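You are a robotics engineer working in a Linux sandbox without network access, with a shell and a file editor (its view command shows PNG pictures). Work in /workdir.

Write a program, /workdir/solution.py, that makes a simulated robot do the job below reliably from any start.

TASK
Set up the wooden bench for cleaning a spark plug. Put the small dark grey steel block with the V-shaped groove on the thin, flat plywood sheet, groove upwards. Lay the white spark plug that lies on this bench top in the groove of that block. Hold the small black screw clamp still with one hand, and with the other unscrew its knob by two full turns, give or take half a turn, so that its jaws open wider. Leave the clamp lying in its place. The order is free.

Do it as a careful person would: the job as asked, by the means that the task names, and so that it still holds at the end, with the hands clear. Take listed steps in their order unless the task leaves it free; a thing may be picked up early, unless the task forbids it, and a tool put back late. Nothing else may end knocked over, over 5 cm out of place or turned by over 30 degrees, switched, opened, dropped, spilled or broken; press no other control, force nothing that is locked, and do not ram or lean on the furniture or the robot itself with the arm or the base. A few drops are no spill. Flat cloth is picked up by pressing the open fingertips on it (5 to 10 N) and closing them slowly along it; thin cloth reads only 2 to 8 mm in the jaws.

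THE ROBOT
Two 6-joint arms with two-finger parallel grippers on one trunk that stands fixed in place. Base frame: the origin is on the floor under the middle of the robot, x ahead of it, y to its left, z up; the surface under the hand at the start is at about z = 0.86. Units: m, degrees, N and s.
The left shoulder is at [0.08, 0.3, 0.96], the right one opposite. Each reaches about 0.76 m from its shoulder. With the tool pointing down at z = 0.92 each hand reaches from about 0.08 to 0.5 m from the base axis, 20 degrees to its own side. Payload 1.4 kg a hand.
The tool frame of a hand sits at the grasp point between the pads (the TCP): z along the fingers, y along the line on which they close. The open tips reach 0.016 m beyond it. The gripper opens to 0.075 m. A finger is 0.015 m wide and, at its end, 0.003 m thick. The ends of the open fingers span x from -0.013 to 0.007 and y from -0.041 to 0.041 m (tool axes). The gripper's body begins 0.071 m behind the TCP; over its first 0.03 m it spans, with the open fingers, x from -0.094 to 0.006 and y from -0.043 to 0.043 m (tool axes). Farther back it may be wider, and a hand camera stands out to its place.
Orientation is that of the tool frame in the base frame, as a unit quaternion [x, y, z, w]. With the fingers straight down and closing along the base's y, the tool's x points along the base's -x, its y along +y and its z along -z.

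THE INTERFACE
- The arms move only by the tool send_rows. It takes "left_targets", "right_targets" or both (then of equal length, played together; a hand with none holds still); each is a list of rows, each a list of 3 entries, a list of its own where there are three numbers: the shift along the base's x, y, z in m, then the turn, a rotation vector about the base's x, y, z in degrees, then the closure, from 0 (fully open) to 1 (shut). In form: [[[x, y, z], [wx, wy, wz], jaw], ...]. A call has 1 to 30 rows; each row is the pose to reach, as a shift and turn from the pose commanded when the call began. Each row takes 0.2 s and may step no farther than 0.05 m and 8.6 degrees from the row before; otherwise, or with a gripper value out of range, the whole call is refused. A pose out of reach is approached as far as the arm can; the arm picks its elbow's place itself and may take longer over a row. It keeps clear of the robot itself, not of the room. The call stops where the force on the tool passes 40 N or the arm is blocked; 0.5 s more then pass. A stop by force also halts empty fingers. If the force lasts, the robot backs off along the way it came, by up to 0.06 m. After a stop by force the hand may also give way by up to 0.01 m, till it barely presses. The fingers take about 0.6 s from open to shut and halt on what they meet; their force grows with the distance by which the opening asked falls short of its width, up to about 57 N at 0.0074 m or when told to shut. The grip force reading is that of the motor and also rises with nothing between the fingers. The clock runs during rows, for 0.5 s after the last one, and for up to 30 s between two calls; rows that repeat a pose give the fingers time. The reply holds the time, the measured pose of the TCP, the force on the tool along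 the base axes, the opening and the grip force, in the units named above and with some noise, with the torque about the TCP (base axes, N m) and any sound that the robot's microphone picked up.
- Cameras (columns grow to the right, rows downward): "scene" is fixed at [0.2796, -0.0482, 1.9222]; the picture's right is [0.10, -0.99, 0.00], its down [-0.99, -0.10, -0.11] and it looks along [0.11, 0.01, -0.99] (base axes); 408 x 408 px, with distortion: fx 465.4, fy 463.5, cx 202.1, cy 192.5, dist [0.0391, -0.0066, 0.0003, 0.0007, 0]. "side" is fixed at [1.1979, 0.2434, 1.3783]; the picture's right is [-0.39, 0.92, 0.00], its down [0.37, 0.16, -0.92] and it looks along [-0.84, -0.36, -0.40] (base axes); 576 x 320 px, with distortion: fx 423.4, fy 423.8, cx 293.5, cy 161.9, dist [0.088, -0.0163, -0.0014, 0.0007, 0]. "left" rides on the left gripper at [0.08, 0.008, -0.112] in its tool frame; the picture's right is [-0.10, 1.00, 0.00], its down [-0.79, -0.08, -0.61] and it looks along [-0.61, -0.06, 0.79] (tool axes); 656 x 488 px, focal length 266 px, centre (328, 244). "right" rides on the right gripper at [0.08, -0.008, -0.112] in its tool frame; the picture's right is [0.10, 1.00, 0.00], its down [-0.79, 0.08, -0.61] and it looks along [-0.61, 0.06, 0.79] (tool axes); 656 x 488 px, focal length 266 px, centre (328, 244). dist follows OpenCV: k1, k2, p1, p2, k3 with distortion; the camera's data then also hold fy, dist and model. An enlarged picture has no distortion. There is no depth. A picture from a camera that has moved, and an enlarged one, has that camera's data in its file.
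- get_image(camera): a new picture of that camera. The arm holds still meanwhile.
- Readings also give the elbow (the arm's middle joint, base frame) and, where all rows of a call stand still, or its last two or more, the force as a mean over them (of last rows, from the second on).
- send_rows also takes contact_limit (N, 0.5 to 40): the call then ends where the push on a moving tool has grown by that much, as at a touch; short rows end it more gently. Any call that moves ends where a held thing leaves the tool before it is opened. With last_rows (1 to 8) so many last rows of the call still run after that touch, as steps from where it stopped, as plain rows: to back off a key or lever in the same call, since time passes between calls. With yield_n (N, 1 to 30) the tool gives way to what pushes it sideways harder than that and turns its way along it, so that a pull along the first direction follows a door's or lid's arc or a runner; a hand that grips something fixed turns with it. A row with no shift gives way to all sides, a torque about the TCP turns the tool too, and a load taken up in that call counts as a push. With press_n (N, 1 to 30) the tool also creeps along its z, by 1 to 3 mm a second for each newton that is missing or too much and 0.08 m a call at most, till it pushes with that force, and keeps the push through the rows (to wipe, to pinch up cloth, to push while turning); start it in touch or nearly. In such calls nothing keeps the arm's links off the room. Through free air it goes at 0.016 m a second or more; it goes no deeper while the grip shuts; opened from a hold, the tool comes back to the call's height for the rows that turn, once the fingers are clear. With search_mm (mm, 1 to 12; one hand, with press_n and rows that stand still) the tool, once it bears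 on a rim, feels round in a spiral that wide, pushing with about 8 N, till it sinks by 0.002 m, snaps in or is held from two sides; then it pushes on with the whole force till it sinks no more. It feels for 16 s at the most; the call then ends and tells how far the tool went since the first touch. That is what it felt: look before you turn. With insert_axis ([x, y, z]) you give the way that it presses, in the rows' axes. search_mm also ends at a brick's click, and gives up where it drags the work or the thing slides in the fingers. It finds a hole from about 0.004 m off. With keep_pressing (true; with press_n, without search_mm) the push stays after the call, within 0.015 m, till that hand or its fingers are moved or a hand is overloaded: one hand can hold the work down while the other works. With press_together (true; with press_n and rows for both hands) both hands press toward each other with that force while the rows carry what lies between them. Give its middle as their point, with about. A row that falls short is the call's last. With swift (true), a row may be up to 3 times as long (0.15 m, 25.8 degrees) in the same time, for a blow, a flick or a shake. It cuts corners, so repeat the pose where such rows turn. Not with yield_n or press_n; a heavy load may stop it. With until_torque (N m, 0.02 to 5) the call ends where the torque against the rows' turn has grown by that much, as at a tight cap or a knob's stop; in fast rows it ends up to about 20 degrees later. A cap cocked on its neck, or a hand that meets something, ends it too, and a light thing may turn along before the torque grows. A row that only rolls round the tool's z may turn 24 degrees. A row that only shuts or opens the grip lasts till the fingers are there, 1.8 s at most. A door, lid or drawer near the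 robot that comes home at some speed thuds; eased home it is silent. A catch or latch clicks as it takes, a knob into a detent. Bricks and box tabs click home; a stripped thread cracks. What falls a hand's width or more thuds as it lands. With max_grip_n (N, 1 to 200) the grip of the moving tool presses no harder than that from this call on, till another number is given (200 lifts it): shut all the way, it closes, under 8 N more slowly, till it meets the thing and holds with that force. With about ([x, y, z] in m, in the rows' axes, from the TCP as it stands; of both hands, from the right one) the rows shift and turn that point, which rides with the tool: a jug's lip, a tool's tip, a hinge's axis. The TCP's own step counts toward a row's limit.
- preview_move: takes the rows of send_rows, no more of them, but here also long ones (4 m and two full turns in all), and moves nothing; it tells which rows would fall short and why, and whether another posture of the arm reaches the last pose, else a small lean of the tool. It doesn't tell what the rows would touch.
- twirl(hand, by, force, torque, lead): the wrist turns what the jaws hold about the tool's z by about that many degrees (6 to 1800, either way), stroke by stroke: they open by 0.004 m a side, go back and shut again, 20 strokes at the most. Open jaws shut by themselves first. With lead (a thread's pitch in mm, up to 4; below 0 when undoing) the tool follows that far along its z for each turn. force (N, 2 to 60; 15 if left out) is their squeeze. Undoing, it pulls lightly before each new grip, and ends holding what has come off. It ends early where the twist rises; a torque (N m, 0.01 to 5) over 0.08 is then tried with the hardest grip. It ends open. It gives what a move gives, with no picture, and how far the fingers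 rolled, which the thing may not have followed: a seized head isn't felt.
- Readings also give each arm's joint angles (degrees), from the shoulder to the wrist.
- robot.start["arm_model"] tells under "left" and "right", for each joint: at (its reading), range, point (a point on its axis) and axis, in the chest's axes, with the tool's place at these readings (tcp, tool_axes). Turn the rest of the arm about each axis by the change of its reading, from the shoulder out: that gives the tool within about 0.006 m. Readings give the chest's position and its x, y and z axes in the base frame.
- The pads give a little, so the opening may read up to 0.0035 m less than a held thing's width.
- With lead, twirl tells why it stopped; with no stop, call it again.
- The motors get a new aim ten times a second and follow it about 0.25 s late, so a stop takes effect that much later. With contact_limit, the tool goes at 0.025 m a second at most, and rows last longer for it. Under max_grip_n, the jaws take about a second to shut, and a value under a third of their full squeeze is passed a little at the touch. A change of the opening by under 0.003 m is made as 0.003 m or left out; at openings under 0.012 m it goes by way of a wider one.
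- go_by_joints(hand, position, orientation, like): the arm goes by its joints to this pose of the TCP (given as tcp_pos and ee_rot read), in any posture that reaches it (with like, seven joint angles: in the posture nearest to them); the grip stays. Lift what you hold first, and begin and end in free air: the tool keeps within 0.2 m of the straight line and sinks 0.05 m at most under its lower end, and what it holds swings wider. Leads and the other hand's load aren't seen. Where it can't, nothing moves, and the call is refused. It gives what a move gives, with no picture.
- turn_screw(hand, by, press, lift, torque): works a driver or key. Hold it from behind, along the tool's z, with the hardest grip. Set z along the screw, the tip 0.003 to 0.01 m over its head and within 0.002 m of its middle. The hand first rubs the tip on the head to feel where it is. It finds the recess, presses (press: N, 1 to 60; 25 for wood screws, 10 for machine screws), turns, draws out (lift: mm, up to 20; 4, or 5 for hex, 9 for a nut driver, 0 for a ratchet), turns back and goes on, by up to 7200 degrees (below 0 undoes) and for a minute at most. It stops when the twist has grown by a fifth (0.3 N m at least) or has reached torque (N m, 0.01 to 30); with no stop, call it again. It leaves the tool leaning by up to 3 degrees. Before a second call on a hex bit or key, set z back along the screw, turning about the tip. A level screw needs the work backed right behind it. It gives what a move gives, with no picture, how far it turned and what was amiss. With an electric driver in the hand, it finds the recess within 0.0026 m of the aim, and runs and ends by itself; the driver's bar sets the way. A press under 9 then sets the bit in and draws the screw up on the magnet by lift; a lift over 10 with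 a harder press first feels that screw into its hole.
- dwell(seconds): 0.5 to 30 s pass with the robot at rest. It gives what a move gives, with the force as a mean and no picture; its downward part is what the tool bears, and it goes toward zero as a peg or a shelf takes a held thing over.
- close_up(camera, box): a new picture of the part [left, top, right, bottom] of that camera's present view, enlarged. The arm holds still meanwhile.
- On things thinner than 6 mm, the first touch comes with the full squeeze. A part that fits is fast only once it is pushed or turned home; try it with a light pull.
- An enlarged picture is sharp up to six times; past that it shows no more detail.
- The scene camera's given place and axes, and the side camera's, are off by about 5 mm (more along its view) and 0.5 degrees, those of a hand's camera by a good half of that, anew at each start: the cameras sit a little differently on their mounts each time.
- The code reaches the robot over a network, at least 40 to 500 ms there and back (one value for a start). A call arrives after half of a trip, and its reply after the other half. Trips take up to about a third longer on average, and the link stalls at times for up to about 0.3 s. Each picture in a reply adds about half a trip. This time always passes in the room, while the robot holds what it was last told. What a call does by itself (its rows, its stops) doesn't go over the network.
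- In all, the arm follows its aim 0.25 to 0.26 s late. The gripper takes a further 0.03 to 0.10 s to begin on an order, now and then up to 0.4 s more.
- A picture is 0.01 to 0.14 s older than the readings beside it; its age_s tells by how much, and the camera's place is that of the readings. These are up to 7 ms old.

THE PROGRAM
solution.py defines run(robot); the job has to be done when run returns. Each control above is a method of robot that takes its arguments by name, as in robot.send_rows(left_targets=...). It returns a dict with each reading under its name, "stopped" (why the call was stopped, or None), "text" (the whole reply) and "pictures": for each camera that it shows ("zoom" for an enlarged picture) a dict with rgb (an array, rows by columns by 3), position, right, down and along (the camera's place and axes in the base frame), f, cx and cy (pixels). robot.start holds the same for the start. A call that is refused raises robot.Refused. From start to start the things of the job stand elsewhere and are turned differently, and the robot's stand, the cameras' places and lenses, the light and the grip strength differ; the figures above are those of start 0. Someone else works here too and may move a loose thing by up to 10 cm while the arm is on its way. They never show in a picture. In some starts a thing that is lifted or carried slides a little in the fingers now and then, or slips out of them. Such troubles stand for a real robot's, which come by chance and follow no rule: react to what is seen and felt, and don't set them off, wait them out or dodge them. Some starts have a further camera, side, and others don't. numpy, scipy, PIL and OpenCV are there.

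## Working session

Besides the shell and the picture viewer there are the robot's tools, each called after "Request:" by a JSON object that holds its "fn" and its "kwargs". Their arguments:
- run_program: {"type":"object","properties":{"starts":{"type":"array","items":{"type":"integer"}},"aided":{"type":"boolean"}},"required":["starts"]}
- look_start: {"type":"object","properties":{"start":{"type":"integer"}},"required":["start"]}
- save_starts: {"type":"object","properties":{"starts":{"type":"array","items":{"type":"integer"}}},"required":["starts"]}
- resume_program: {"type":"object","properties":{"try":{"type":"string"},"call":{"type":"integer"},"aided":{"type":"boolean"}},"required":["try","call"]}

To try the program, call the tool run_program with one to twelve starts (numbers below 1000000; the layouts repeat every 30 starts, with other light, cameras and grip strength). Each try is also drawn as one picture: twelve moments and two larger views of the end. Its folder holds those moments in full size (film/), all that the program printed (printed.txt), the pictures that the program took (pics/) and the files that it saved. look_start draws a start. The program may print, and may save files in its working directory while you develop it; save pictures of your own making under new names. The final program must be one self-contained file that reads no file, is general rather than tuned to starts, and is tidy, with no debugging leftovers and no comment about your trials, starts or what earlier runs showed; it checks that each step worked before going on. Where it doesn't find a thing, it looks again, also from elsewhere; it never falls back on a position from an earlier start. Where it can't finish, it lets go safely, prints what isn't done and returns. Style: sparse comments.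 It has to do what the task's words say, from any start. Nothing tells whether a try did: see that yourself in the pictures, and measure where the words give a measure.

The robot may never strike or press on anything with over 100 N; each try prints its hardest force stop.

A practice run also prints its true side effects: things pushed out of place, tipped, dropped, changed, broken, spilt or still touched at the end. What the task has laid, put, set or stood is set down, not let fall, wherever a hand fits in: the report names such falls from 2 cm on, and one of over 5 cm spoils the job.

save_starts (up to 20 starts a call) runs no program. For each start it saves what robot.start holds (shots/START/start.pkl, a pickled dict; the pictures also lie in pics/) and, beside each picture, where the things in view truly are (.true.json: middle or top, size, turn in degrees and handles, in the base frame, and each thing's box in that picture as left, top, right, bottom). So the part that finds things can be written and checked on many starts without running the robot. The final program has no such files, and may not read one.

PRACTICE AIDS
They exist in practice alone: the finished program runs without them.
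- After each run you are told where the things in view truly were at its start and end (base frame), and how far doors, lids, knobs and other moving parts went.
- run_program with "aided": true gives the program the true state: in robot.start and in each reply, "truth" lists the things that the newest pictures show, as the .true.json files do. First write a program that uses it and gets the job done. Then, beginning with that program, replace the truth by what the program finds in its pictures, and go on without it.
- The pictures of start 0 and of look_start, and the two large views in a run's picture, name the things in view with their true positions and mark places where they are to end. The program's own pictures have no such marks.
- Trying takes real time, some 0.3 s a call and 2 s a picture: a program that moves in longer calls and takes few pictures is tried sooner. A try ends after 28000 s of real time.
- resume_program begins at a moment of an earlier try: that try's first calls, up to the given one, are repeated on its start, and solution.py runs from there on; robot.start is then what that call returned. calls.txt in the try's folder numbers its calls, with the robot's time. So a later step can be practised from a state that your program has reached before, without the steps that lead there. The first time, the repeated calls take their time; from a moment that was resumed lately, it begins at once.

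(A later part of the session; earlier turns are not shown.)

```bash
cd /workdir && cat src/h_eyes.py src/i_bench.py
```

```text
# ---------------------------------------------------------------- looking

# For each thing: its origin's height over the bench, the search's grain (mm), its step of yaw, the yaw
# after which the thing looks the same, and how far (m) one perspective of it serves.
SEARCH = dict(stand=(0, 3, 4, 180, 0.05), sheet=(0, 3.5, 1.5, 180, 0.2), block=(0, 1.5, 7.5, 180, 0.05),
              plug=(9 * MM, 1.5, 7.5, 360, 0.1), clamp=(STAND_SIZE[2] + 9 * MM, 2, 4, 360, 0.13))
LEAST = dict(stand=0.35, sheet=0.35, block=0.33, plug=0.33, clamp=0.4, screw=0.3, left=0.25, right=0.25)
SURE = dict(stand=0.55, sheet=0.55, block=0.4, plug=0.42, clamp=0.52)
STAND_TO_EDGE = 0.2


class Eyes:
    """Takes pictures, finds the things in them and tells the belief."""

    def __init__(self, robot, belief, arms):
        self.robot, self.belief, self.arms = robot, belief, arms
        self.whole = {camera: View(picture, camera) for camera, picture in robot.start['pictures'].items()}
        self.fixed = [camera for camera in ('scene', 'side') if camera in self.whole]
        self.offsets = {hand: (self.whole[hand].pose @ inverse(MOUNTS[hand]))[:3, 3] - arms[hand].reading[:3, 3]
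                        for hand in HANDS}

    def snap(self, camera, points=None):
        """A picture of a camera, enlarged round the given points of the room."""
        whole, box = self.whole[camera], None
        if points is not None:
            at = np.clip(whole.pixels(apply(inverse(self.belief.camera(whole)), points)), 0, whole.size)
            share = np.clip((np.ptp(at, axis=0) / whole.size).max(), 0.3 if camera in HANDS else 1 / 6, 1)
            size = share * whole.size
            corner = np.clip((at.min(0) + at.max(0) - size) / 2, 0, whole.size - size)
            box = np.r_[corner, corner + size].round().astype(int).tolist() if share < 0.9 else None
        if box is None:
            view = View(self.robot.get_image(camera=camera)['pictures'][camera], camera)
        else:
            view = View(self.robot.close_up(camera=camera, box=box)['pictures']['zoom'], camera)
        if camera in HANDS:
            arm = self.arms[camera]
            arm.locate(shift(*-self.offsets[camera]) @ view.pose @ inverse(MOUNTS[camera]), arm.q)
            self.belief.note_look(camera)
        self.mask(view)
        return view

    def mask(self, view):
        """Cover what the arms hide."""
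        back = inverse(self.belief.camera(view))
        for hand, arm in self.arms.items():
            for part in finger_parts(arm.width, grown=0.7 if hand == view.camera else 3) + HAND_BODY:
                view.cover(apply(back @ arm.tool, part * MM))
            if hand != view.camera:
                centres, radii = arm_balls(self.belief, hand, arm.q, arm.width)
                for centre, radius in zip(apply(back, centres[0]), radii):
                    if radius > 0.011 and centre[2] > 2 * radius:
                        view.cover(centre + radius * bevelled_box((-1, -1, -1), (1, 1, 1), 1, 2))

    def group(self, view, names):
        back = inverse(self.belief.camera(view))
        return Group(view, [SHAPES.get(name, FINGER_TIPS) for name in names],
                     [(shape, back @ self.belief.place(other)) for other, shape in SHAPES.items()
                      if other not in names and other in self.belief and other != 'sheet' and names[0] in SHAPES])

    def best_fit(self, view, names):
        """Seek things (or a hand's tips) that keep together. Returns the score and what belief.learn takes."""
        group = self.group(view, names)
        expected = priors, _, covariance = self.belief.expect(view, names)
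        middle = apply(priors[0], group.shapes[0].corners.mean(0))
        if middle[2] < 0.04:
            return 0.0, None
        pixel = view.f * MM / middle[2]
        lever = np.zeros((2, len(covariance)))
        lever[:, :6] = np.c_[np.eye(2), -middle[:2] / middle[2]] @ np.c_[np.eye(3), -skew(middle - priors[0][:3, 3])]
        sideways = lever @ covariance @ lever.T
        gain = covariance @ lever.T @ np.linalg.inv(sideways)
        radius, starts = 3.5 * np.sqrt(np.linalg.eigvalsh(sideways)[-1]) / MM, [priors]
        draws = np.random.default_rng(0).multivariate_normal(np.zeros(len(covariance)), covariance, 150) * 1.3
        guesses = [priors] + [all_nudged(priors, draw) for draw in draws - draws @ (gain @ lever).T]
        corners = np.array([view.pixels(apply(guess[0], group.shapes[0].corners)) for guess in guesses])
        blur = np.linalg.norm(corners[1:] - corners[0], axis=2).mean() / pixel
        if radius > 3 or blur > 1:
            hits = search(view, map(group.outline, guesses[:1 + int(20 * blur)]), radius * pixel, 5,
                          max(1, np.clip(blur / 2, 0.7, 2) * pixel))
            starts += [all_nudged(guesses[number], gain @ pixels * MM / pixel) for _, number, pixels in hits]
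        best = 0.0, None
        for poses in starts:
            poses, known = group.fit(poses, priors, covariance, (5, 3) * int(blur > 2.5) + (2, 1.3, 0.9, 0.6, 0.6))
            scores, shares = group.agreement(poses)
            step = differences(poses, priors)
            score = (scores @ shares / (shares.sum() + 1e-9) * min(1, shares.mean() / 0.5) ** 0.5
                     - 0.004 * max(0, step @ np.linalg.solve(covariance, step) - 3 * len(names)))
            if score > best[0]:
                best = score, (expected, poses, known)
        return best

    def match(self, view, *names, least=LEAST):
        """Take in where the view shows the things, if it does."""
        score, found = self.best_fit(view, names)
        if score > least[names[0]]:
            self.belief.learn(*found)
        return score > least[names[0]]

    def calibrate(self, hand):
        """Find from the open fingertips how the camera sits on the hand."""
        tips = apply(self.arms[hand].tool, FINGER_TIPS.corners)
        view = self.snap(hand, np.vstack([tips + 0.01, tips - 0.01]))
        view.covered[:] = 0
        self.match(view, hand)

    def round_things(self, names, margin=0.015):
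        boxes = [box_round(self.belief.place(name), SHAPES[name].corners) for name in names]
        return np.vstack([apply(T, (half + margin) * list(itertools.product((-1, 1), repeat=3))) for T, half in boxes])

    def look(self, camera, *names, least=LEAST):
        """A close look at things that keep together; tells whether they were seen."""
        margin = 0.008 + 3 * self.belief.doubt(self.whole[camera], names[0])
        return self.match(self.snap(camera, self.round_things(names, margin)), *names, least=least)

    def likelihood(self, name, group, seen, place):
        """A weight for a small thing that is seen at a pose: it lies on wood, and not beyond the bench's edge."""
        if name not in SMALL:
            return 1
        beyond = 'stand' in self.belief and place[0, 3] < self.belief.place('stand')[0, 3] - STAND_TO_EDGE
        return (0.2 + on_wood(group.view, group.outline([seen]))) * (0.6 if beyond else 1)

    def candidates(self, view, name, middle, radius):
        """Likely poses, with scores, of a thing that lies within a square of the bench."""
        height, grain, step, period, serves = SEARCH[name]
        shape, middle, tiles = SHAPES[name], np.r_[middle[:2], BENCH_Z + height], int(np.ceil(radius / serves))
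        flat = view.levelled(self.belief.camera(view), middle, radius + np.abs(shape.corners).max(), grain * MM)
        back = inverse(flat.pose)
        for other in ('stand', 'clamp') if name != 'stand' else ():
            if other in self.belief:
                flat.cover(apply(back @ self.belief.place(other), SHAPES[other].corners * 1.03))
        spots = ((np.arange(tiles) + 0.5) * 2 / tiles - 1) * radius
        guesses = [back @ shift(*middle + (x, y, 0)) @ spin('z', yaw) @ S for x in spots for y in spots
                   for yaw in np.arange(0, period, step) for S in self.belief.stances(name)]
        found, group = [], Group(flat, [shape])
        for score, number, pixels in search(flat, (group.outline([T]) for T in guesses), radius / tiles / grain / MM, 100):
            T = shift(*pixels * grain * MM) @ guesses[number]
            found.append((score * self.likelihood(name, group, T, flat.pose @ T), flat.pose @ T))
        return found

    def find(self, name, camera, squares):
        """Search squares (middle, radius) of the bench for a thing and look closely at the likeliest places."""
        self.belief.forget(name)
        found, tried, best, stances = [], [], (LEAST[name], None, None), len(self.belief.stances(name))
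        for middle, radius in squares:
            corners = np.r_[middle[:2], BENCH_Z + SEARCH[name][0]] + (radius + 0.03) * np.array(
                [(x, y, 0) for x in (-1, 1) for y in (-1, 1)])
            found += self.candidates(self.snap(camera, corners), name, middle, radius)
        found.sort(key=lambda f: -f[0])
        for score, T in found:
            if len(tried) == 3 + stances or score < (0.8 if best[1] is not None and stances == 1 else 0.5) * found[0][0]:
                break
            if any(distance(T, other)[0] < 0.015 and min(abs(T[:3, 0] @ other[:3, 0]), T[:3, 2] @ other[:3, 2]) > 0.9
                   for other in tried):
                continue
            tried.append(T)
            self.belief.lay(name, self.belief.supported(name, T))
            view = self.snap(camera, self.round_things([name]))
            score, fitted = self.best_fit(view, [name])
            if score > LEAST[name]:
                score *= self.likelihood(name, self.group(view, [name]), fitted[1][0], T)
            if score > best[0]:
                best = score, self.belief.place(name), fitted
        self.belief.forget(name)
        if best[1] is not None:
            self.belief.lay(name, best[1])
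            self.belief.learn(*best[2])
        return name in self.belief


# ---------------------------------------------------------------- getting about the bench

PARK = np.radians([-55, 10, 75, 80, 90, 0])
# The squares of the bench (middle, radius) that are searched for each thing.
SQUARES = {**dict.fromkeys(('clamp', 'stand'), [((0.58, 0.05), 0.22)]),
           'sheet': [((0.5, y), 0.2) for y in (-0.25, 0.15)],
           **dict.fromkeys(SMALL, [((0.5, y), 0.16) for y in (0.05, 0.35, -0.25)])}


class Bench:
    """The robot at the bench: what it believes, and the moves and looks that all steps share."""

    def __init__(self, robot):
        self.belief = Belief({hand: Chain(robot.start, hand) for hand in HANDS})
        self.arms = {hand: Arm(robot, self.belief, hand) for hand in HANDS}
        for arm, other in itertools.permutations(self.arms.values()):
            arm.other = other
            arm.read(robot.start)
        self.eyes = Eyes(robot, self.belief, self.arms)
        self.swings = [0, 20, -20]

    def room(self, arm, without=()):
        return Room(self.belief, arm.hand, without, (arm.other.q, arm.other.width))

    def go(self, arm, q):
        arm.follow(self.room(arm).route(arm.q, q, max(arm.width, arm.asked))[1:])

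    def park(self, arm):
        if np.abs(arm.q - PARK).max() > 0.1:
            self.go(arm, PARK)

    def begin(self):
        for hand, arm in self.arms.items():
            self.eyes.calibrate(hand)
            arm.follow([arm.solve(shift(z=0.06) @ arm.tool)[0], np.r_[arm.q[0], PARK[1:]], PARK])

    def withdraw(self, arm):
        """Let go, back out along the fingers and park."""
        if np.abs(arm.q - PARK).max() > 0.1:
            arm.release()
            q, reached = self.belief.solve(arm.hand, [arm.tool @ shift(z=-back) for back in np.arange(1, 9) * 5 * MM], arm.q, 0)
            if reached[0]:
                arm.follow(q[reached], 0.4)
            self.park(arm)

    def recover(self):
        """Get both hands clear after a mishap; a hand that grips goes last. Look from elsewhere next time."""
        self.belief.distrust()
        self.swings.append(self.swings.pop(0))
        for arm in sorted(self.arms.values(), key=lambda arm: not arm.asked):
            for _ in range(3):
                with suppress(Failed):
                    self.withdraw(arm)
                    break

    def survey(self, *names):
        """See whether the things are where they are believed to be, and seek those that are not."""
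        for name in names:
            if name in self.belief:
                self.belief.reseat(name, LYING)
                if self.eyes.look('scene', name, least=SURE) or self.inspect(name):
                    continue
            if not any(found and self.confirm(name) for found in self.searches(name)):
                self.belief.forget(name)
                raise Failed(f'the {name} is not found')

    def searches(self, name):
        """Search for a thing with the fixed cameras, then with the hands'; yields whether each search found it."""
        areas = [SQUARES[name]]
        if name == 'stand' and 'clamp' in self.belief:
            areas = [[(self.belief.place('clamp')[:2, 3], 0.05)]]
        if name == 'block' and name in self.belief.dropped:
            areas.insert(0, [(self.belief.dropped[name], 0.07)])
        for squares in areas:
            for camera in self.eyes.fixed:
                yield self.eyes.find(name, camera, squares)
            for square in squares:
                yield from self.glances((*square[0], BENCH_Z), lambda hand: self.eyes.find(name, hand, [square]), 0.2)

    def confirm(self, name):
        """Whether a small thing that was found is also seen from near by, and which way up it rests."""
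        if len(self.belief.stances(name)) == 1:
            return name not in SMALL or self.inspect(name)
        middle = apply(self.belief.place(name), SHAPES[name].corners.mean(0))
        return next(self.glances(middle, lambda hand: self.eyes.find(name, hand, [(middle, 0.03)])), False)

    def inspect(self, name):
        """Whether the nearer hand's camera shows a thing where it is believed to be."""
        return next(self.glances(self.belief.place(name)[:3, 3], lambda hand: self.eyes.look(hand, name)), False)

    def glances(self, point, look, gap=0.12):
        """Yields what look(hand) gives from above the point for each hand that gets there, the nearer first."""
        for arm in sorted(self.arms.values(), key=lambda arm: np.linalg.norm(point - arm.chain.points[0])):
            if self.viewpoint(arm, point, gap):
                seen = look(arm.hand)
                self.park(arm)
                yield seen

    def viewpoint(self, arm, point, gap=0.12):
        """Go where the hand's camera has a point in clear view from above; tells whether there is such a place."""
        away = point - arm.chain.points[0]
        yaw = np.degrees(np.arctan2(away[1], away[0]))
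        poses = [shift(*point) @ spin('z', yaw + swing) @ spin('y', 180 - lean) @ shift(-0.01, 0, -gap)
                 for swing in self.swings for lean in (30, 40, 20, 50, 10, 60, 0)]
        q, reached = self.belief.solve(arm.hand, poses)
        reached &= self.room(arm).clearance(q, max(arm.width, arm.asked)) > 0.035
        if reached.any():
            self.go(arm, q[reached.argmax()])
        return reached.any()

    def approach(self, arm, aim, stops, *names):
        """Bring a hand to the pose that aim() gives, looking at the thing from each stop (back, up) on the way."""
        for count, (back, up) in enumerate(stops):
            stop = shift(z=up) @ aim() @ shift(z=-back)
            if count:
                arm.slide(stop)
            else:
                q, reached = self.belief.solve(arm.hand, stop, margin=np.radians(2))
                if not reached[0]:
                    raise Failed(f'the {names[0]} is out of reach')
                self.go(arm, q[0])
            if not self.eyes.look(arm.hand, *names):
                raise Failed(f'the {names[0]} is not where it was')
        if self.room(arm, names).clearance(arm.solve(aim()), arm.asked, grazing=True) < 0:
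            raise Failed(f'there is no room to grasp the {names[0]}')
        arm.slide(aim())
        arm.settle(aim())
```

```bash
cd /workdir && cat src/k_plan.py src/l_carry.py
```

```text
# ---------------------------------------------------------------- planning to carry a thing

PAD = shift(z=-10.5 * MM)
PICK_STOPS = ((0.035, 0.035), (0.02, 0.01))
HOVER = 0.02
# High enough to clear the sheet even if the thing slides down in the fingers, low enough for a fall to be harmless.
CARRY = dict(block=0.038, plug=0.026)
# How far askew the jaws may come to a thing; they turn it square as they shut.
SKEWS = (0, 15, -15, 30, -30, 40, -40)
RELAY_COST = 3.0


class Grasps(NamedTuple):
    """Tool poses in a thing's axes, the thing's width between the jaws, their opening beforehand, and a price."""
    poses: np.ndarray
    widths: np.ndarray
    openings: np.ndarray
    prices: np.ndarray


def grasps(rows):
    return Grasps(*map(np.array, zip(*rows)))


def block_grasps():
    middle, around = shift(z=BLOCK_SIZE[2] / 2), range(0, 360, 15)
    for yaw, (width, length) in zip((0, 90, 180, 270), itertools.cycle((BLOCK_SIZE[1::-1], BLOCK_SIZE[:2]))):
        # Held by its ends, the block is more apt to topple if it slips.
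        for angle in around:
            yield middle @ spin('z', yaw) @ spin('y', angle) @ PAD, width, width + 0.018, 25 * width
        # By the near end, for a block that stands far back or close to something.
        for lean in (45, 50, 54):
            end = spin('z', yaw) @ shift(7 * MM - length / 2, 0, 4 * MM)
            yield middle @ end @ spin('y', 180 - lean) @ PAD, width, width + 0.018, 25 * width + 2
    # Between foot and rims, for a block that has toppled.
    for side, angle in itertools.product((90, -90), around):
        yield middle @ spin('x', side) @ spin('y', angle) @ PAD, BLOCK_SIZE[2], BLOCK_SIZE[2] + 0.018, 1


def plug_grasps():
    for yaw, lean, roll in itertools.product((0, 180), range(-45, 46, 15), (0, -15, 15, -30, 30)):
        raised = shift(z=(3.5 * abs(np.sin(np.radians(lean))) + abs(roll) / 10) * MM)
        yield spin('x', roll) @ raised @ spin('z', yaw) @ spin('y', 180 - lean) @ PAD, 0.018, 0.036 - abs(roll) / 5000, 0


GRASPS = dict(block=grasps(block_grasps()), plug=grasps(plug_grasps()))
# The turns that leave a thing as good as before.
ALIKE = dict(block=[spin('z', yaw) for yaw in (0, 180)], plug=[spin('x', roll) for roll in (0, -15, 15, -30, 30)])
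# Where the plug may lie in the block's axes: far enough back that the groove would catch its white end.
BED = shift(-10 * MM, 0, BED_HEIGHT)
BEDS = np.array([spin('z', yaw) @ BED @ alike for yaw in (0, 180) for alike in ALIKE['plug']])


class Move(NamedTuple):
    cost: float
    hand: str
    grasp: int
    goal: np.ndarray
    askew: float = 0


def widening(askew):
    return BLOCK_SIZE[0] * abs(np.sin(np.radians(askew)))


class Planner:
    """Chooses the hand, the grasp and the goal for carrying a thing."""

    def __init__(self, belief, name):
        self.belief, self.name, self.grasps = belief, name, GRASPS[name]
        self.shunned = {hand: np.zeros(len(self.grasps.poses)) for hand in HANDS}

    def costs(self, hand, places, slant, without=(), use=True, wider=0.0):
        """How awkward each grasp is at each place; slant is how far the jaws' line may be from level."""
        tools = np.asarray(places)[:, None] @ self.grasps.poses
        leans, slants = np.degrees(np.arccos(np.clip(-tools[..., 2, 2], -1, 1))), np.degrees(np.arcsin(np.abs(tools[..., 2, 1])))
        chain, costs = self.belief.chains[hand], np.full(leans.shape, np.inf)
        at = np.nonzero(use & (leans < 56) & (slants < slant) & chain.near(tools))
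        if not len(at[0]):
            return costs
        q, reached = self.belief.solve(hand, tools[at])
        at, q = tuple(index[reached] for index in at), q[reached]
        (back, up), farther = PICK_STOPS[0], shift(z=HOVER) @ tools[at]
        reached = self.belief.solve(hand, shift(z=up) @ tools[at] @ shift(z=-back), q)[1]
        farther[:, :3, 3] += 0.012 * unit(farther[:, :3, 3] - chain.points[1])
        reached &= self.belief.solve(hand, farther, q, np.radians(2))[1]
        room, gaps = Room(self.belief, hand, (self.name, *without), (PARK, OPEN)), np.zeros(len(q))
        for opening in np.unique(self.grasps.openings[at[1]]):
            same = self.grasps.openings[at[1]] == opening
            gaps[same] = room.clearance(q[same], opening + wider, grazing=True)
        spare = np.degrees(np.minimum(q - chain.low, chain.high - q).min(1))
        costs[at] = np.where(reached & (gaps > 3 * MM), (leans[at] / 45) ** 2 + (slants[at] / 15) ** 2 + (q[:, 5] / 2.5) ** 2
                             + np.maximum(1 - spare / 20, 0) + np.maximum(2 - gaps / 0.008, 0), np.inf)
        return costs + self.grasps.prices

    def moves(self, hands, starts, goals, prices, without=(), askew=0):
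        """For each start the cheapest direct move to one of the goals, which have their own prices."""
        best, wider = [Move(np.inf, None, 0, None)] * len(starts), widening(askew)
        for hand in hands:
            picks = self.shunned[hand] + self.costs(hand, starts @ spin('z', askew), 35 if self.name == 'plug' else 20,
                                                    use=self.grasps.openings + wider <= OPEN, wider=wider)
            drops = self.costs(hand, goals, 20, without, np.isfinite(picks).any(0)) + np.reshape(prices, (-1, 1))
            totals = picks + drops.min(0)
            for k, grasp in enumerate(totals.argmin(1)):
                if totals[k, grasp] < best[k].cost:
                    best[k] = Move(totals[k, grasp], hand, grasp, goals[drops[:, grasp].argmin()], askew)
        return best

    def front(self, round_stand=0.0):
        """How near to the robot the bench is known to reach: as near as anything that lies on it."""
        return min(self.belief.place(name)[0, 3] - reach for name, reach in
                   (('stand', STAND_SIZE[0] / 2 + round_stand), ('sheet', 0), ('block', 0), ('plug', 0)) if name in self.belief)

    def rests(self, stances):
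        """Free places where the thing may wait to be grasped anew, in what its stance gives among the stances."""
        belief, front, S = self.belief, self.front(), stances[which_stance(self.belief.place(self.name))]
        room, height = Room(belief, 'left', (self.name,)), BENCH_Z + SEARCH[self.name][0]
        spots = [shift(x, y, height) for x in (front, front + 0.04) for y in np.arange(-0.28, 0.25, 0.04)]
        spots = [T for T in spots if room.distances(T[:3, 3]) > 0.05 and abs(belief.inside_sheet(T)) > 0.04]
        return np.array([belief.supported(self.name, T) @ spin('z', yaw) @ S for T in spots
                         for yaw in range(0, 360, 30)]).reshape(-1, 4, 4)

    def alike(self, poses):
        return (poses[:, None] @ ALIKE[self.name]).reshape(-1, 4, 4)

    def relays(self, goals, prices, without):
        """The rests from which a goal can be reached, and their prices."""
        rests = self.rests(STANCES)
        onward = np.array([move.cost for move in self.moves(HANDS, rests, goals, prices, without)]) + RELAY_COST
        good = np.isfinite(onward)
        return self.alike(rests[good]), np.repeat(onward[good], len(ALIKE[self.name]))

    def plan(self, hands, goals, prices, without=()):
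        """The move to make now, and whether it ends at a goal rather than at a rest on the way."""
        if not len(goals):
            raise Failed(f'there is no free place for the {self.name}')
        start, relays = self.belief.place(self.name)[None], None
        for askew in (0,) if which_stance(start[0]) else SKEWS:
            direct, = self.moves(hands, start, goals, prices, without, askew)
            if direct.cost > np.min(prices) + RELAY_COST + 1:
                relays = relays or self.relays(goals, prices, without)
                relay = self.moves(hands, start, *relays, askew=askew)[0] if len(relays[0]) else direct
                if relay.cost < direct.cost:
                    return relay, False
            if direct.hand:
                return direct, True
        raise Failed(f'no hand can bring the {self.name} to its place')


def block_goals(belief):
    """Places for the block on the sheet, priced by how well the plug can then be laid."""
    sheet, layer = belief.place('sheet'), Planner(belief, 'plug')
    room, front = Room(belief, 'left', ('block',)), layer.front()
    spots = [sheet @ shift(x, y, SHEET_SIZE[2]) for x in np.linspace(-1, 1, 6) * (SHEET_SIZE[0] / 2 - 0.045)
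             for y in np.linspace(-1, 1, 4) * (SHEET_SIZE[1] / 2 - 0.045)]
    goals = np.array([T @ spin('z', yaw) for T in spots if T[0, 3] > front - 0.01 and room.distances(T[:3, 3]) > 0.06
                      for yaw in range(0, 180, 20)])
    if not len(goals):
        raise Failed('there is no free place on the sheet')
    prices = np.full(len(goals), 3 * RELAY_COST)
    for hand in HANDS:
        picks = layer.costs(hand, [belief.place('plug')], 35, ('block',))[0] if 'plug' in belief else np.inf
        level = np.abs(layer.grasps.poses[:, 2, 1]) < 0.01
        drops = layer.costs(hand, (goals[:, None] @ BEDS).reshape(-1, 4, 4), 20, ('block',), np.isfinite(picks) | level)
        picks = np.minimum(picks, np.where(level, np.min(picks, initial=RELAY_COST) + RELAY_COST, np.inf))
        prices = np.minimum(prices, (picks + drops).reshape(len(goals), -1).min(1))
    prices += [0.03 / belief.inside_sheet(T) for T in goals]
    return (goals[:, None] @ ALIKE['block']).reshape(-1, 4, 4), np.repeat(prices, 2)


# ---------------------------------------------------------------- carrying a thing

HELD = spread((1.2, 0.4, 1.2), (1.5, 1.5, 1))
SLIDING = 5 * MM


class Carrier:
    """Picks a thing up, carries it low over the bench and sets it down on its base."""
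    name = base = None

    def __init__(self, bench):
        self.bench, self.belief, self.eyes = bench, bench.belief, bench.eyes
        self.planner = Planner(self.belief, self.name)

    def do(self):
        belief, name = self.belief, self.name
        move, final = self.planner.plan(HANDS, *self.goals())
        arm = self.bench.arms[move.hand]
        for thing in (self.base, name) if final and self.base in SMALL else (name,):
            if self.bench.viewpoint(arm, belief.place(thing)[:3, 3], 0.1) and not self.eyes.look(arm.hand, thing):
                raise Failed(f'the {thing} is not where it was')
        move, final = self.planner.plan([arm.hand], *self.goals())
        self.planner.shunned[arm.hand][move.grasp] += 0.6
        base = self.base if final else None
        place = inverse(belief.place(base)) @ move.goal
        home = self.pick(arm, move)
        try:
            self.lift(arm)
            self.carry(arm, move.goal, base)
            self.align(arm, place, base)
        except Failed:
            if self.holds(arm):
                self.carry(arm, home, None)
                self.set_down(arm, home, None)
            raise
        else:
            self.set_down(arm, place, base)
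        finally:
            if belief.parents[name] == arm.hand:
                belief.drop(name)
        self.bench.withdraw(arm)

    def holds(self, arm):
        return abs(arm.width - self.width) < 4.5 * MM

    def pick(self, arm, move):
        """Grasp the thing; returns where it lies."""
        belief, name, askew = self.belief, self.name, spin('z', move.askew)
        grasp, self.width, opening, _ = (values[move.grasp] for values in self.planner.grasps)
        # In the groove, the fingertips have to close above the block's rims.
        grasp = shift(z=3 * MM * belief.on_block(name)) @ grasp
        arm.asked = opening + widening(move.askew)
        self.bench.approach(arm, lambda: belief.place(name) @ askew @ grasp, PICK_STOPS, name)
        arm.grip(30)
        arm.ajar = opening
        if not self.holds(arm):
            raise Failed(f'the {name} is not in the jaws')
        home, self.meant = belief.place(name) @ askew, inverse(grasp)
        off = difference(inverse(arm.tool) @ home, self.meant) * [1, 0, 1, 0, 0, 0]
        belief.put(name, nudged(self.meant, off), HELD, arm.hand)
        belief.loosen_along(name, np.r_[SLIDING * arm.tool[2, :3] * [1, 0, 1], 0, 0, 0])
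        return home

    def hand_for(self, T):
        """The hand's pose that has the held thing at T. It may slide in the jaws, but they keep it from turning."""
        return T @ inverse(pose(self.belief.local(self.name)[:3, 3], self.meant[:3, :3]))

    def lift(self, arm):
        bottom = apply(self.belief.place(self.name), SHAPES[self.name].corners)[:, 2].min()
        arm.slide(shift(z=max(BENCH_Z + CARRY[self.name] - bottom, HOVER)) @ arm.tool, 0.3)

    def way(self, arm, goal, base):
        """Joint waypoints to above the goal: as low, level and straight as the things on the bench allow."""
        belief, room = self.belief, self.bench.room(arm, (base,) * (base in SMALL))
        end, reached = belief.solve(arm.hand, shift(z=HOVER) @ self.hand_for(goal), margin=np.radians(2))
        if not reached[0]:
            raise Failed(f'the place for the {self.name} is out of reach')
        share = np.linspace(0, 1, 30)
        seeds = np.linspace(arm.q, end[0], len(share))
        swung = belief.bodies(arm.hand, seeds)[0]
        ups = np.einsum('nij,nj->ni', swung[:, :3, :3], unit(np.linspace(swung[0, 2, :3], swung[-1, 2, :3], len(share))))
        load = np.vstack([apply(belief.local(self.name), SHAPES[self.name].points[::5]), hand_balls(arm.width)[0][:4]])
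        line, bump = np.linspace(swung[0, :3, 3], swung[-1, :3, 3], len(share)), np.minimum(1.5 * np.sin(np.pi * share), 1)
        across, length = unit(np.cross(line[-1] - line[0], UP)), np.linalg.norm(line[-1] - line[0])
        front, ways = min(line[:, 0].min(), self.planner.front(0.06)), []
        for levelled, lift, swerve in itertools.product((1, 0), (0, 0.015, 0.04, 0.1), np.arange(-0.12, 0.13, 0.02)):
            tools = np.array([nudged(T, np.r_[0, 0, 0, levelled * np.cross(up, UP)]) for T, up in zip(swung, ups)])
            around = load @ tools[:, :3, :3].transpose(0, 2, 1)
            lowest = BENCH_Z + CARRY[self.name] - around[..., 2].min(1)
            ramps = line[[0, -1], 2:] - lowest[[0, -1], None], length * np.array([share, 1 - share]) - [[0], [0.07]]
            tools[:, :3, 3] = line + swerve * bump[:, None] * across
            tools[:, 2, 3] = lowest + lift * bump + np.maximum(ramps[0] - 0.5 * np.maximum(ramps[1], 0), 0).max(0)
            cost = abs(swerve) + 3 * lift + 0.06 * (1 - levelled) + 3 * max(front - tools[:, 0, 3].min(), 0)
            if ways and cost > min(way[0] for way in ways):
                continue
            q, reached = belief.solve(arm.hand, tools, seeds, np.radians(1))
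            gaps = np.minimum(room.distances(around + tools[:, None, :3, 3]).min(1), room.clearance(q, arm.width, True))
            if reached.all() and np.abs(np.diff(q, axis=0)).max() < 0.4 and gaps.min() > min(*gaps[[0, -1]] - 3 * MM, 4 * MM):
                ways.append((cost + 40 * np.maximum(0.016 - gaps, 0).mean(), q))
        if not ways:
            raise Failed(f'there is no free way for the {self.name}')
        return min(ways, key=lambda way: way[0])[1]

    def carry(self, arm, goal, base):
        if self.holds(arm):
            arm.follow(self.way(arm, goal, base)[1:], 0.6)
        if not self.holds(arm):
            raise Failed(f'the {self.name} has slipped')

    def align(self, arm, place, base):
        """Look at the held thing and its base until the one is above its place on the other."""
        for _ in range(3):
            self.eyes.look(arm.hand, self.name)
            cameras = [arm.hand] if base in SMALL else self.eyes.fixed + [arm.hand]
            if base and not any(self.eyes.look(camera, base) for camera in cameras):
                raise Failed(f'the {base} is not where it was')
            hover = shift(z=HOVER) @ self.hand_for(self.belief.place(base) @ place)
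            if distance(hover, arm.tool)[0] < 5 * MM:
                return
            arm.slide(hover)

    def set_down(self, arm, place, base):
        def hand(height):
            return shift(z=height) @ self.hand_for(self.belief.place(base) @ place)

        arm.slide(hand(9 * MM), free=False)
        arm.settle(hand(9 * MM))
        if base in SMALL and self.eyes.look(arm.hand, base):
            arm.settle(hand(9 * MM), 0.8 * MM)
        # Over the groove the fingertips would land on the block's rims before the plug is pressed in.
        low = hand(2 * MM if base in SMALL else -2 * MM)
        arm.slide(low, 0.15, free=False)
        arm.settle(low, 2.5 * MM, 1)
        arm.release()
        goal = self.belief.place(base) @ place
        self.belief.put(self.name, shift(*goal[:3, 3]) @ spin('z', heading(goal)), spread((3, 3, 0.6), (0.5, 0.5, 3)))


class BlockRighter(Carrier):
    name = 'block'
    words = 'the block is not seen with its groove upwards'

    def done(self):
        self.bench.survey('sheet', 'block')
        with suppress(Failed):
            self.bench.survey('plug')
        return not which_stance(self.belief.place('block'))

    def goals(self):
        goals = self.planner.alike(self.planner.rests(TIPPED))
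        return goals, [5 * max(-self.belief.inside_sheet(T), 0) for T in goals]

    def set_down(self, arm, place, base):
        super().set_down(arm, place, base)
        self.belief.drop('block')


class BlockCarrier(Carrier):
    name, base = 'block', 'sheet'
    words = 'the block does not stand on the sheet'

    def done(self):
        block = self.belief.place('block')
        if tilt(block) > 10 or min(self.belief.inside_sheet(block @ pose(corner)) for corner in BLOCK.corners) < 3 * MM:
            return False
        layer = Planner(self.belief, 'plug')
        return ('plug' in self.belief and self.belief.on_block('plug')
                or any(np.isfinite(layer.costs(hand, block @ BEDS, 20, ('block',))).any() for hand in HANDS))

    def goals(self):
        return block_goals(self.belief)


class PlugCarrier(Carrier):
    name, base = 'plug', 'block'
    words = 'the plug does not lie in the groove'

    def done(self):
        if 'plug' not in self.belief:
            raise Failed('the plug is not found')
        plug = inverse(self.belief.place('block')) @ self.belief.place('plug')
        off = plug[:3, 3] * [np.sign(plug[0, 0]), 1, 1] - BED[:3, 3]
        return (np.abs(off) < (0.013, 0.005, 0.006)).all() and abs(plug[1, 0]) < 0.25

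    def goals(self):
        return self.belief.place('block') @ BEDS, 0, ('block',)
```

```bash
cd /workdir && cat src/j_clamp.py src/g_arm.py src/f_room.py; cat t34.py rep.py
```

```text
# ---------------------------------------------------------------- the clamp

CLAMP = 'clamp', 'screw', 'stand'
TURNS = 2
STROKE = 45
BAR_JAWS, KNOB_JAWS = 0.038, 0.025
HOLD_STOPS = ((0.06, 0.05), (0.035, 0))
KNOB_STOPS = ((0.04, 0.04), (0.025, 0))


def hold_pose(clamp, along, angle, side):
    """A level hand with a finger above and one below the back bar, where that juts out over the stand."""
    z, y = np.array([np.cos(np.radians(angle)), np.sin(np.radians(angle)), 0]), UP * side
    return clamp @ pose(np.array([along, -0.027, 0]) - 0.016 * z, np.c_[np.cross(y, z), y, z])


def knob_pose(screw, slope, roll=0):
    """A hand that slopes down to the knob and is rolled about the screw; its tips keep just above the stand."""
    return (screw @ shift(KNOB_END + 7 * MM, SCREW_Y) @ spin('x', roll) @ shift(z=-2.5 * MM)
            @ spin('y', 90 + slope) @ shift(-5 * MM, 0, -15 * MM))


class Clamp:
    """Holds the clamp with one hand and strokes its knob round with the other."""
    words = 'the clamp is not unscrewed by two turns'

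    def __init__(self, bench):
        self.bench, self.belief, self.eyes = bench, bench.belief, bench.eyes
        self.begun, self.travel, self.met = None, 0.0, False

    def plan(self):
        belief, clamp, plans = self.belief, self.belief.place('clamp'), []
        for (holder, turner), slope in itertools.product(itertools.permutations(HANDS), (25, 30, 35, 40)):
            poses = [knob_pose(clamp, slope, roll) for roll in (-STROKE / 2, 0, STROKE / 2)]
            poses += [shift(z=up) @ poses[1] @ shift(z=-back) for back, up in KNOB_STOPS]
            turning, reached = belief.solve(turner, poses)
            if not reached.all():
                continue
            gap = Room(belief, turner, CLAMP).clearance(turning, KNOB_JAWS).min()
            for grip in itertools.product((-0.02, 0, 0.02), (50, 60, 70, 80), (1, -1)):
                poses = [shift(z=up) @ hold_pose(clamp, *grip) @ shift(z=-back) for back, up in ((0, 0),) + HOLD_STOPS]
                holding, reached = belief.solve(holder, poses)
                if reached.all():
                    gaps = (gap, Room(belief, holder, ('clamp', 'screw')).clearance(holding, BAR_JAWS, touching=True).min() + 0.01,
                            Room(belief, turner, SHAPES, (holding[0], 0.018)).clearance(turning, KNOB_JAWS, touching=True).min())
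                    merit = min(min(gaps), 0.02) - 1e-4 * (abs(slope - 30) + abs(grip[1] - 70) / 4) - grip[0] / 50
                    plans.append((merit, holder, grip, turner, slope))
        if not plans or max(plans)[0] < 0:
            raise Failed('the clamp cannot be reached with both hands')
        return max(plans)[1:]

    def measure(self, camera):
        """Find from above how far the screw has come out; tells whether it was seen."""
        self.belief.put('screw', shift(-(self.begun or 0) - self.travel), spread((2.5, 0.05, 0.05), 0.02), 'clamp')
        self.belief.reseat('clamp', spread((2, 2, 0.5), (0.4, 0.4, 1.5)))
        if not self.eyes.look(camera, 'clamp', 'screw', least=SURE):
            return False
        out = -self.belief.local('screw')[0, 3]
        self.begun = out if self.begun is None else self.begun
        self.travel = out - self.begun
        return True

    def turns_left(self):
        return TURNS - self.travel / PITCH

    def close_enough(self):
        """Once the aim is met, later measurements may scatter more widely."""
        self.met = abs(self.turns_left()) < (0.35 if self.met else 0.15)
        return self.met

    def done(self):
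        self.bench.survey('clamp', 'stand')
        if not (self.measure('scene') or any(self.bench.glances(
                self.belief.place('clamp')[:3, 3], lambda hand: self.eyes.look(hand, *CLAMP) and self.measure(hand)))):
            raise Failed('the screw of the clamp is not seen')
        return self.close_enough()

    def do(self):
        bench, belief, eyes = self.bench, self.belief, self.eyes
        holder, grip, turner, slope = self.plan()
        holder, turner = bench.arms[holder], bench.arms[turner]
        holder.asked, turner.asked = BAR_JAWS, KNOB_JAWS
        for arm in (turner, holder):
            if bench.viewpoint(arm, belief.place('clamp')[:3, 3]):
                eyes.look(arm.hand, *CLAMP)
            if arm is turner:
                bench.park(arm)
        bench.approach(holder, lambda: hold_pose(belief.place('clamp'), *grip), HOLD_STOPS, *CLAMP)
        holder.grip(25)
        if not 0.013 < holder.width < 0.023:
            raise Failed('the frame of the clamp is not in the jaws')
        belief.loosen('clamp', spread(1, 1))
        eyes.look(holder.hand, *CLAMP)
        for _ in range(5):
            bench.approach(turner, lambda: knob_pose(belief.place('screw'), slope), KNOB_STOPS, *CLAMP)
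            self.stroke(turner, slope, 360 * np.clip(self.turns_left(), -1, 1.1))
            turner.slide(turner.tool @ shift(z=-0.03))
            if not self.measure('scene') or self.close_enough():
                break
        bench.withdraw(turner)
        bench.withdraw(holder)

    def stroke(self, arm, slope, degrees):
        """Turn the knob open by so many degrees (shut, if below 0); ends early where the jaws keep missing it."""
        def arc(begin, end):
            screw = self.belief.place('screw') @ shift(deeper, 0, -deeper / 2)
            return [knob_pose(screw, slope, roll) for roll in np.linspace(begin, end, 6)[1:]]

        count = int(np.ceil(abs(degrees) / STROKE))
        half, roll, deeper = degrees / count / 2, 0, 0
        while count and deeper < 7 * MM:
            arm.follow(arm.solve(arc(roll, half)), 0.7)
            arm.settle(arc(roll, half)[-1], 1.5 * MM, 2)
            arm.grip(12)
            if 0.013 < arm.width < 0.02:
                arm.follow(arm.solve(arc(half, -half)), 0.7, free=False)
                gained = 2 * half / 360 * PITCH
                self.belief.anchors['screw'] = shift(-gained) @ self.belief.anchors['screw']
                self.travel, roll, count = self.travel + gained, -half, count - 1
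            else:
                roll, deeper = half, deeper + 2 * MM
            arm.release()
        arm.follow(arm.solve(arc(roll, 0)), 0.7)


# ---------------------------------------------------------------- moving an arm

OPEN = 0.075
STICTION = np.radians([0.15, 0.6, 0.3, 0.28, 0.22, 0.18])
MOST_LEAD = STICTION + np.radians(0.7)


class Arm:
    """Moves a soft arm along joint paths, leading each joint by its sag and its friction."""

    def __init__(self, robot, belief, hand):
        self.robot, self.belief, self.hand, self.chain = robot, belief, hand, belief.chains[hand]
        self.aim, self.sag, self.lead = self.chain.zero, np.zeros(6), np.zeros(6)
        self.asked = self.width = self.ajar = OPEN
        self.other = None

    @property
    def q(self):
        return self.belief.q[self.hand]

    @property
    def tool(self):
        return self.belief.tool(self.hand)

    @property
    def slack(self):
        """How far each joint's aim is ahead of it, beyond the sag."""
        return self.aim - self.q - self.sag

    def locate(self, T, seed):
        self.belief.q[self.hand] = self.chain.solve(T, seed, -0.1)[0][0]

    def read(self, reply):
        self.width = reply[f'{self.hand}_width']
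        self.reading = pose(reply[f'{self.hand}_tcp_pos'], Rotation.from_quat(reply[f'{self.hand}_ee_rot']).as_matrix())
        self.locate(self.reading, np.radians(reply[f'{self.hand}_joint angles'])[self.chain.real])

    def paced(self, path, pace):
        """Joint angles for the rows along a path, eased in and out."""
        fine = np.vstack([np.linspace(a, b, 1 + int(np.abs(b - a).max() / 0.03), endpoint=False)
                          for a, b in zip(path, path[1:])] + [path[-1]])
        T = self.chain.forward(fine)[0]
        turns = Rotation.from_matrix(T[1:, :3, :3] @ T[:-1, :3, :3].transpose(0, 2, 1)).magnitude()
        steps = np.max([np.linalg.norm(np.diff(T[:, :3, 3], axis=0), axis=1) / 0.03, turns / np.radians(6),
                        np.abs(np.diff(fine, axis=0)).max(1) / np.radians(7)], 0)
        length = np.r_[0, np.cumsum(steps + 1e-9)] / pace
        ramp = min(2.0, length[-1] / 2)
        count = int(length[-1] + ramp) + 2
        speed = np.minimum(np.minimum(np.arange(count) + 1, count - 0.5 - np.arange(count)), 3)
        return np.array([np.interp(np.cumsum(speed) / speed.sum() * length[-1], length, joint) for joint in fine.T]).T

    def send(self, aims, **options):
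        """Play commanded joint angles as rows. Raises Failed where the robot stops them."""
        while len(aims):
            begin = self.chain.pose(self.aim)
            steps = np.array([difference(T, begin) for T in self.chain.forward(aims[:30])[0]])
            count = np.argmax(np.r_[np.linalg.norm(steps[:, 3:], axis=1), np.pi] > 2.5)
            rows = [[step[:3].tolist(), np.degrees(step[3:]).tolist(), 1 - self.asked / OPEN] for step in steps[:count]]
            try:
                reply = self.robot.send_rows(**{f'{self.hand}_targets': rows}, **options)
            except self.robot.Refused as refusal:
                raise Failed(f'a move of the {self.hand} arm was refused: {refusal}')
            self.aim, aims = aims[count - 1], aims[count:]
            self.read(reply)
            self.other.read(reply)
            if reply['stopped']:
                for arm in (self, self.other):
                    arm.aim, arm.lead = arm.q, np.zeros(6)
                raise Failed(f"the {self.hand} arm was stopped: {reply['stopped']}")

    def follow(self, path, pace=1.0, free=True, **options):
        """Go along joint waypoints. free: nothing is touched, so what the arm lags by is its sag."""
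        points = self.paced(np.vstack([self.q, path]), pace)
        slack = self.slack - self.lead
        aims, last = [], self.q
        for point, rest in zip(points, np.linspace(1, 0, len(points) + 1)[1:]):
            self.lead = np.clip(self.lead + 4 * (point - last), -STICTION, STICTION)
            aims.append(point + self.sag + self.lead + rest * slack)
            last = point
        self.send(np.array(aims + aims[-1:] * 3), **options)
        if free:
            self.sag = np.clip(0.3 * self.sag + 0.7 * (self.aim - self.q - self.lead), -0.02, 0.02)

    def solve(self, target):
        q, reached = self.belief.solve(self.hand, target, self.q, np.radians(2))
        if not reached.all():
            raise Failed(f'the {self.hand} arm cannot reach its pose')
        return q

    def slide(self, target, pace=0.4, free=True, **options):
        """Go straight to a pose."""
        step = difference(target, self.tool)
        self.follow(self.solve([nudged(self.tool, s * step) for s in np.linspace(0, 1, 7)[1:]]), pace, free, **options)

    def settle(self, target, within=1.2 * MM, tries=3):
        """Creep on until the hand is at the pose, without leaning hard on what may be in the way."""
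        for _ in range(tries):
            miss, angle = distance(target, self.tool)
            if miss < within and angle < 1.5:
                break
            step = self.solve(target)[0] - self.q
            way = np.clip(step / np.radians(0.15), -1, 1)
            lead = self.slack + way * np.maximum(0.7 * STICTION - np.sign(step) * self.slack, 0)
            self.creep(self.q + step, np.clip(lead, -MOST_LEAD, MOST_LEAD))

    def creep(self, q, lead):
        self.send(np.linspace(self.aim, q + self.sag + lead, 3)[[1, 2, 2, 2, 2]])
        self.lead = np.clip(self.slack, -STICTION, STICTION)

    def jaws(self, width, force=200):
        self.asked = width
        self.send(np.array([self.aim] * 2), max_grip_n=force)

    def grip(self, force):
        self.ajar = self.asked
        self.jaws(0, force)

    def release(self):
        if not self.asked:
            if (np.abs(self.slack) > MOST_LEAD).any():
                self.creep(self.q, np.clip(self.slack, -STICTION, STICTION))
            self.jaws(self.ajar)


# ---------------------------------------------------------------- keeping clear

# Balls that fill a finger (z, the x of each, offset from the pad, radius) and the rest of a hand, in mm.
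FINGER_BALLS = np.array([(x, y, z, r) for z, xs, y, r in (
    (14, (-4, 4), 1.5, 2), (5, (-9, 3), 2, 3), (-7, (-17, 2), 3, 4), (-20, (-25, -12, 1), 4, 5),
    (-34, (-34, -17, -1), 6, 7), (-48, (-48, -25, -3), 9, 10), (-63, (-80, -55, -30, -5), 11, 12)) for x in xs])
HAND_BALLS = np.array([(x, y, -85, 18) for x in (-78, -44, -10) for y in (-30, 0, 30)] +
                      [(-44, 0, -118, 32), (-44, 0, -150, 32), (-44, 0, -185, 36), (-80, 0, -108, 20),
                       (15, 0, -122, 12), (48, 0, -122, 12), (84, 0, -119, 21)])
TIPS = 9


def hand_balls(width):
    """Centres and radii in the tool's axes; the fingertips' come first."""
    fingers = [(x, side * (width / MM / 2 + y), z, r) for x, y, z, r in FINGER_BALLS for side in (-1, 1)]
    balls = np.vstack([fingers, HAND_BALLS]) * MM
    return balls[:, :3], balls[:, 3]


def arm_balls(belief, hand, q, width):
    """Centres (a batch) and radii of the balls that fill a hand and its arm."""
    T, joints = belief.bodies(hand, np.atleast_2d(q))
    centres, radii = hand_balls(width)
    centres = centres @ T[:, :3, :3].transpose(0, 2, 1) + T[:, None, :3, 3]
    links = [joints[:, a] + (joints[:, a + 1] - joints[:, a]) * s
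             for a, steps in ((1, (0.3, 0.65)), (2, (0, 0.2, 0.4, 0.6, 0.8)), (3, (0, 1))) for s in steps]
    return np.concatenate([centres, np.stack(links, 1)], 1), np.r_[radii, [0.045] * len(links)]


def box_round(T, corners):
    low, high = corners.min(0), corners.max(0)
    return T @ pose((low + high) / 2), (high - low) / 2


def box_distance(box, points):
    T, half = box
    out = np.abs(apply(inverse(T), points)) - half
    return np.linalg.norm(np.maximum(out, 0), axis=-1) + np.minimum(out.max(-1), 0)


class Room:
    """The obstacles for one hand, as they are believed to stand now."""

    def __init__(self, belief, hand, without=(), other=None):
        """other: joint readings and opening of the other arm, if it is to be minded."""
        self.belief, self.hand = belief, hand
        boxes = {name: box_round(belief.place(name), shape.corners) for name, shape in SHAPES.items()
                 if name in belief and name not in without and belief.parents[name] not in HANDS}
        self.sheet, self.boxes = boxes.pop('sheet', None), list(boxes.values())
        # Tall tools stand along the back of the bench and lean over it; the robot's own shelf is behind.
        back = belief.place('stand')[0, 3] if 'stand' in belief else 0.5
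        for low, high in (((back + 0.08, -1, 0.8), (2, 1, 1.1)), ((back + 0.05, -1, 0.99), (2, 0.2, 1.1)),
                          ((-0.2, -0.45, 0.7), (0.19, 0.45, 0.9))):
            self.boxes.append(box_round(np.eye(4), np.array([low, high])))
        self.floor = BENCH_Z + (0 if 'block' in belief else BLOCK_SIZE[2])
        self.other = None
        if other is not None:
            centres, radii = arm_balls(belief, HANDS[hand == 'left'], *other)
            self.other = centres[0], radii

    def heights(self, points):
        """How far the points are above the bench and the sheet, or above a block that may stand anywhere."""
        gaps = points[..., 2] - self.floor
        return gaps if self.sheet is None else np.minimum(gaps, box_distance(self.sheet, points))

    def distances(self, points):
        """How far the points are from all that stands on the bench, and from the other arm."""
        gaps = np.min([box_distance(box, points) for box in self.boxes], 0)
        if self.other is not None:
            others, sizes = self.other
            squares = (points ** 2).sum(-1)[..., None] - 2 * points @ others.T + (others ** 2).sum(-1)
            gaps = np.minimum(gaps, (np.sqrt(np.maximum(squares, 0)) - sizes).min(-1))
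        return gaps

    def clearance(self, q, width, grazing=False, touching=False):
        """The least gap round the arm. grazing: its fingertips may meet the bench; touching: anything."""
        centres, radii = arm_balls(self.belief, self.hand, q, width)
        tips = np.arange(len(radii)) < 2 * TIPS
        return (np.minimum(self.heights(centres) + tips * (grazing or touching), self.distances(centres) + tips * touching)
                - radii).min(1)

    def route(self, start, goal, width):
        """Joint waypoints from start to goal through free air (two random trees that meet)."""
        ends = np.array([start, goal])
        tight = np.minimum(self.clearance(ends, width) - 3 * MM, 25 * MM)

        def free(a, b):
            q = np.linspace(a, b, 2 + int(np.abs(b - a).max() / 0.03))
            need = np.minimum((tight + 0.08 * np.abs(q[:, None] - ends).max(2)).min(1), 25 * MM)
            return (self.clearance(q, width) > need).all()

        random, chain = np.random.default_rng(0), self.belief.chains[self.hand]
        low = np.maximum(ends.min(0) - 0.6, chain.low + 0.1)
        high = np.minimum(ends.max(0) + 0.6, chain.high - 0.1)
        trees = [[[start]], [[goal]]]
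        for count in range(800):
            grown, facing = trees[count % 2], trees[1 - count % 2]
            aim = random.uniform(low, high)
            branch = min(grown, key=lambda path: np.linalg.norm(path[-1] - aim))
            if count:
                node = branch[-1] + unit(aim - branch[-1]) * random.uniform(0.1, 0.7)
                node = np.clip(node, np.minimum(low, branch[-1]), np.maximum(high, branch[-1]))
                if not free(branch[-1], node):
                    continue
                branch = branch + [node]
                grown.append(branch)
            meeting = min(facing, key=lambda path: np.linalg.norm(path[-1] - branch[-1]))
            if free(branch[-1], meeting[-1]):
                path = (branch + meeting[::-1])[::1 - 2 * (count % 2)]
                break
        else:
            raise Failed(f'the {self.hand} arm finds no free way')
        for _ in range(60 if len(path) > 2 else 0):
            i, j = np.sort(random.choice(len(path) - 1, 2, replace=False))
            a, b = (path[k] + (path[k + 1] - path[k]) * random.uniform() for k in (i, j))
            if free(a, b):
                path = path[:i + 1] + [a, b] + path[j + 1:]


import sys,glob,re
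for d in sorted(glob.glob(f'runs/{sys.argv[1]}_start*')):
    print('==',d);fits=[];on=False
    for l in open(d+'/log.txt'):
        m=re.search(r'fit#(\d+) (\w+):block score ([\d.]+) .* at \(([-\d.]+),([-\d.]+),.* h([-\d.]+) t[\d.]+\)(s\d)?',l)
        if 'cand block' in l: fits=[]
        if m: fits.append(f"{m[7] or 's0'}:{m[3]}#{m[1]}")
        if 'SET DOWN' in l or 'left the tool' in l: on=True
        if 'find block' in l and on: print(' ',l.strip()[:75],' '.join(fits))
        if 'FAILED' in l or 'TOPPLED' in l: print(' ',l.strip()[:100])
import sys,glob,re,collections,numpy as np
for d in sorted(sum([glob.glob(f'runs/{a}*') for a in sys.argv[1:]],[])):
    L=open(d+'/log.txt').read().splitlines();print('==',d,L[-1])
    print(' meas',' '.join(re.sub(r'.*counted (\S+) seen (\S+)',r'\1>\2',l) for l in L if 'MEASURE' in l))
    print(' grips',' '.join(re.sub(r'.*jaws (\w)\w+ 0 \((\d+),\) -> (\S+).*',r'\3',l) for l in L if re.search(r'jaws \w+ 0 ',l)))
    sc=collections.defaultdict(list)
    for l in L:
        m=re.search(r'fit#(\d+) (\w+):(\S+) score (\S+)',l)
        if m: sc[('hand' if m[2] in('left','right') else m[2])+':'+m[3].replace('clamp+screw+stand','CSS').replace('clamp+screw','CS')].append((float(m[4]),int(m[1])))
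    print(' min',' '.join(f'{k} {min(v)[0]:.2f}#{min(v)[1]}' for k,v in sc.items() if min(v)[0]<.47 and k not in('hand:left','hand:right')))
    for l in L:
        if re.search('FAILED|STOPPED|Error|SET DOWN',l): print(' ',l[:170])
```

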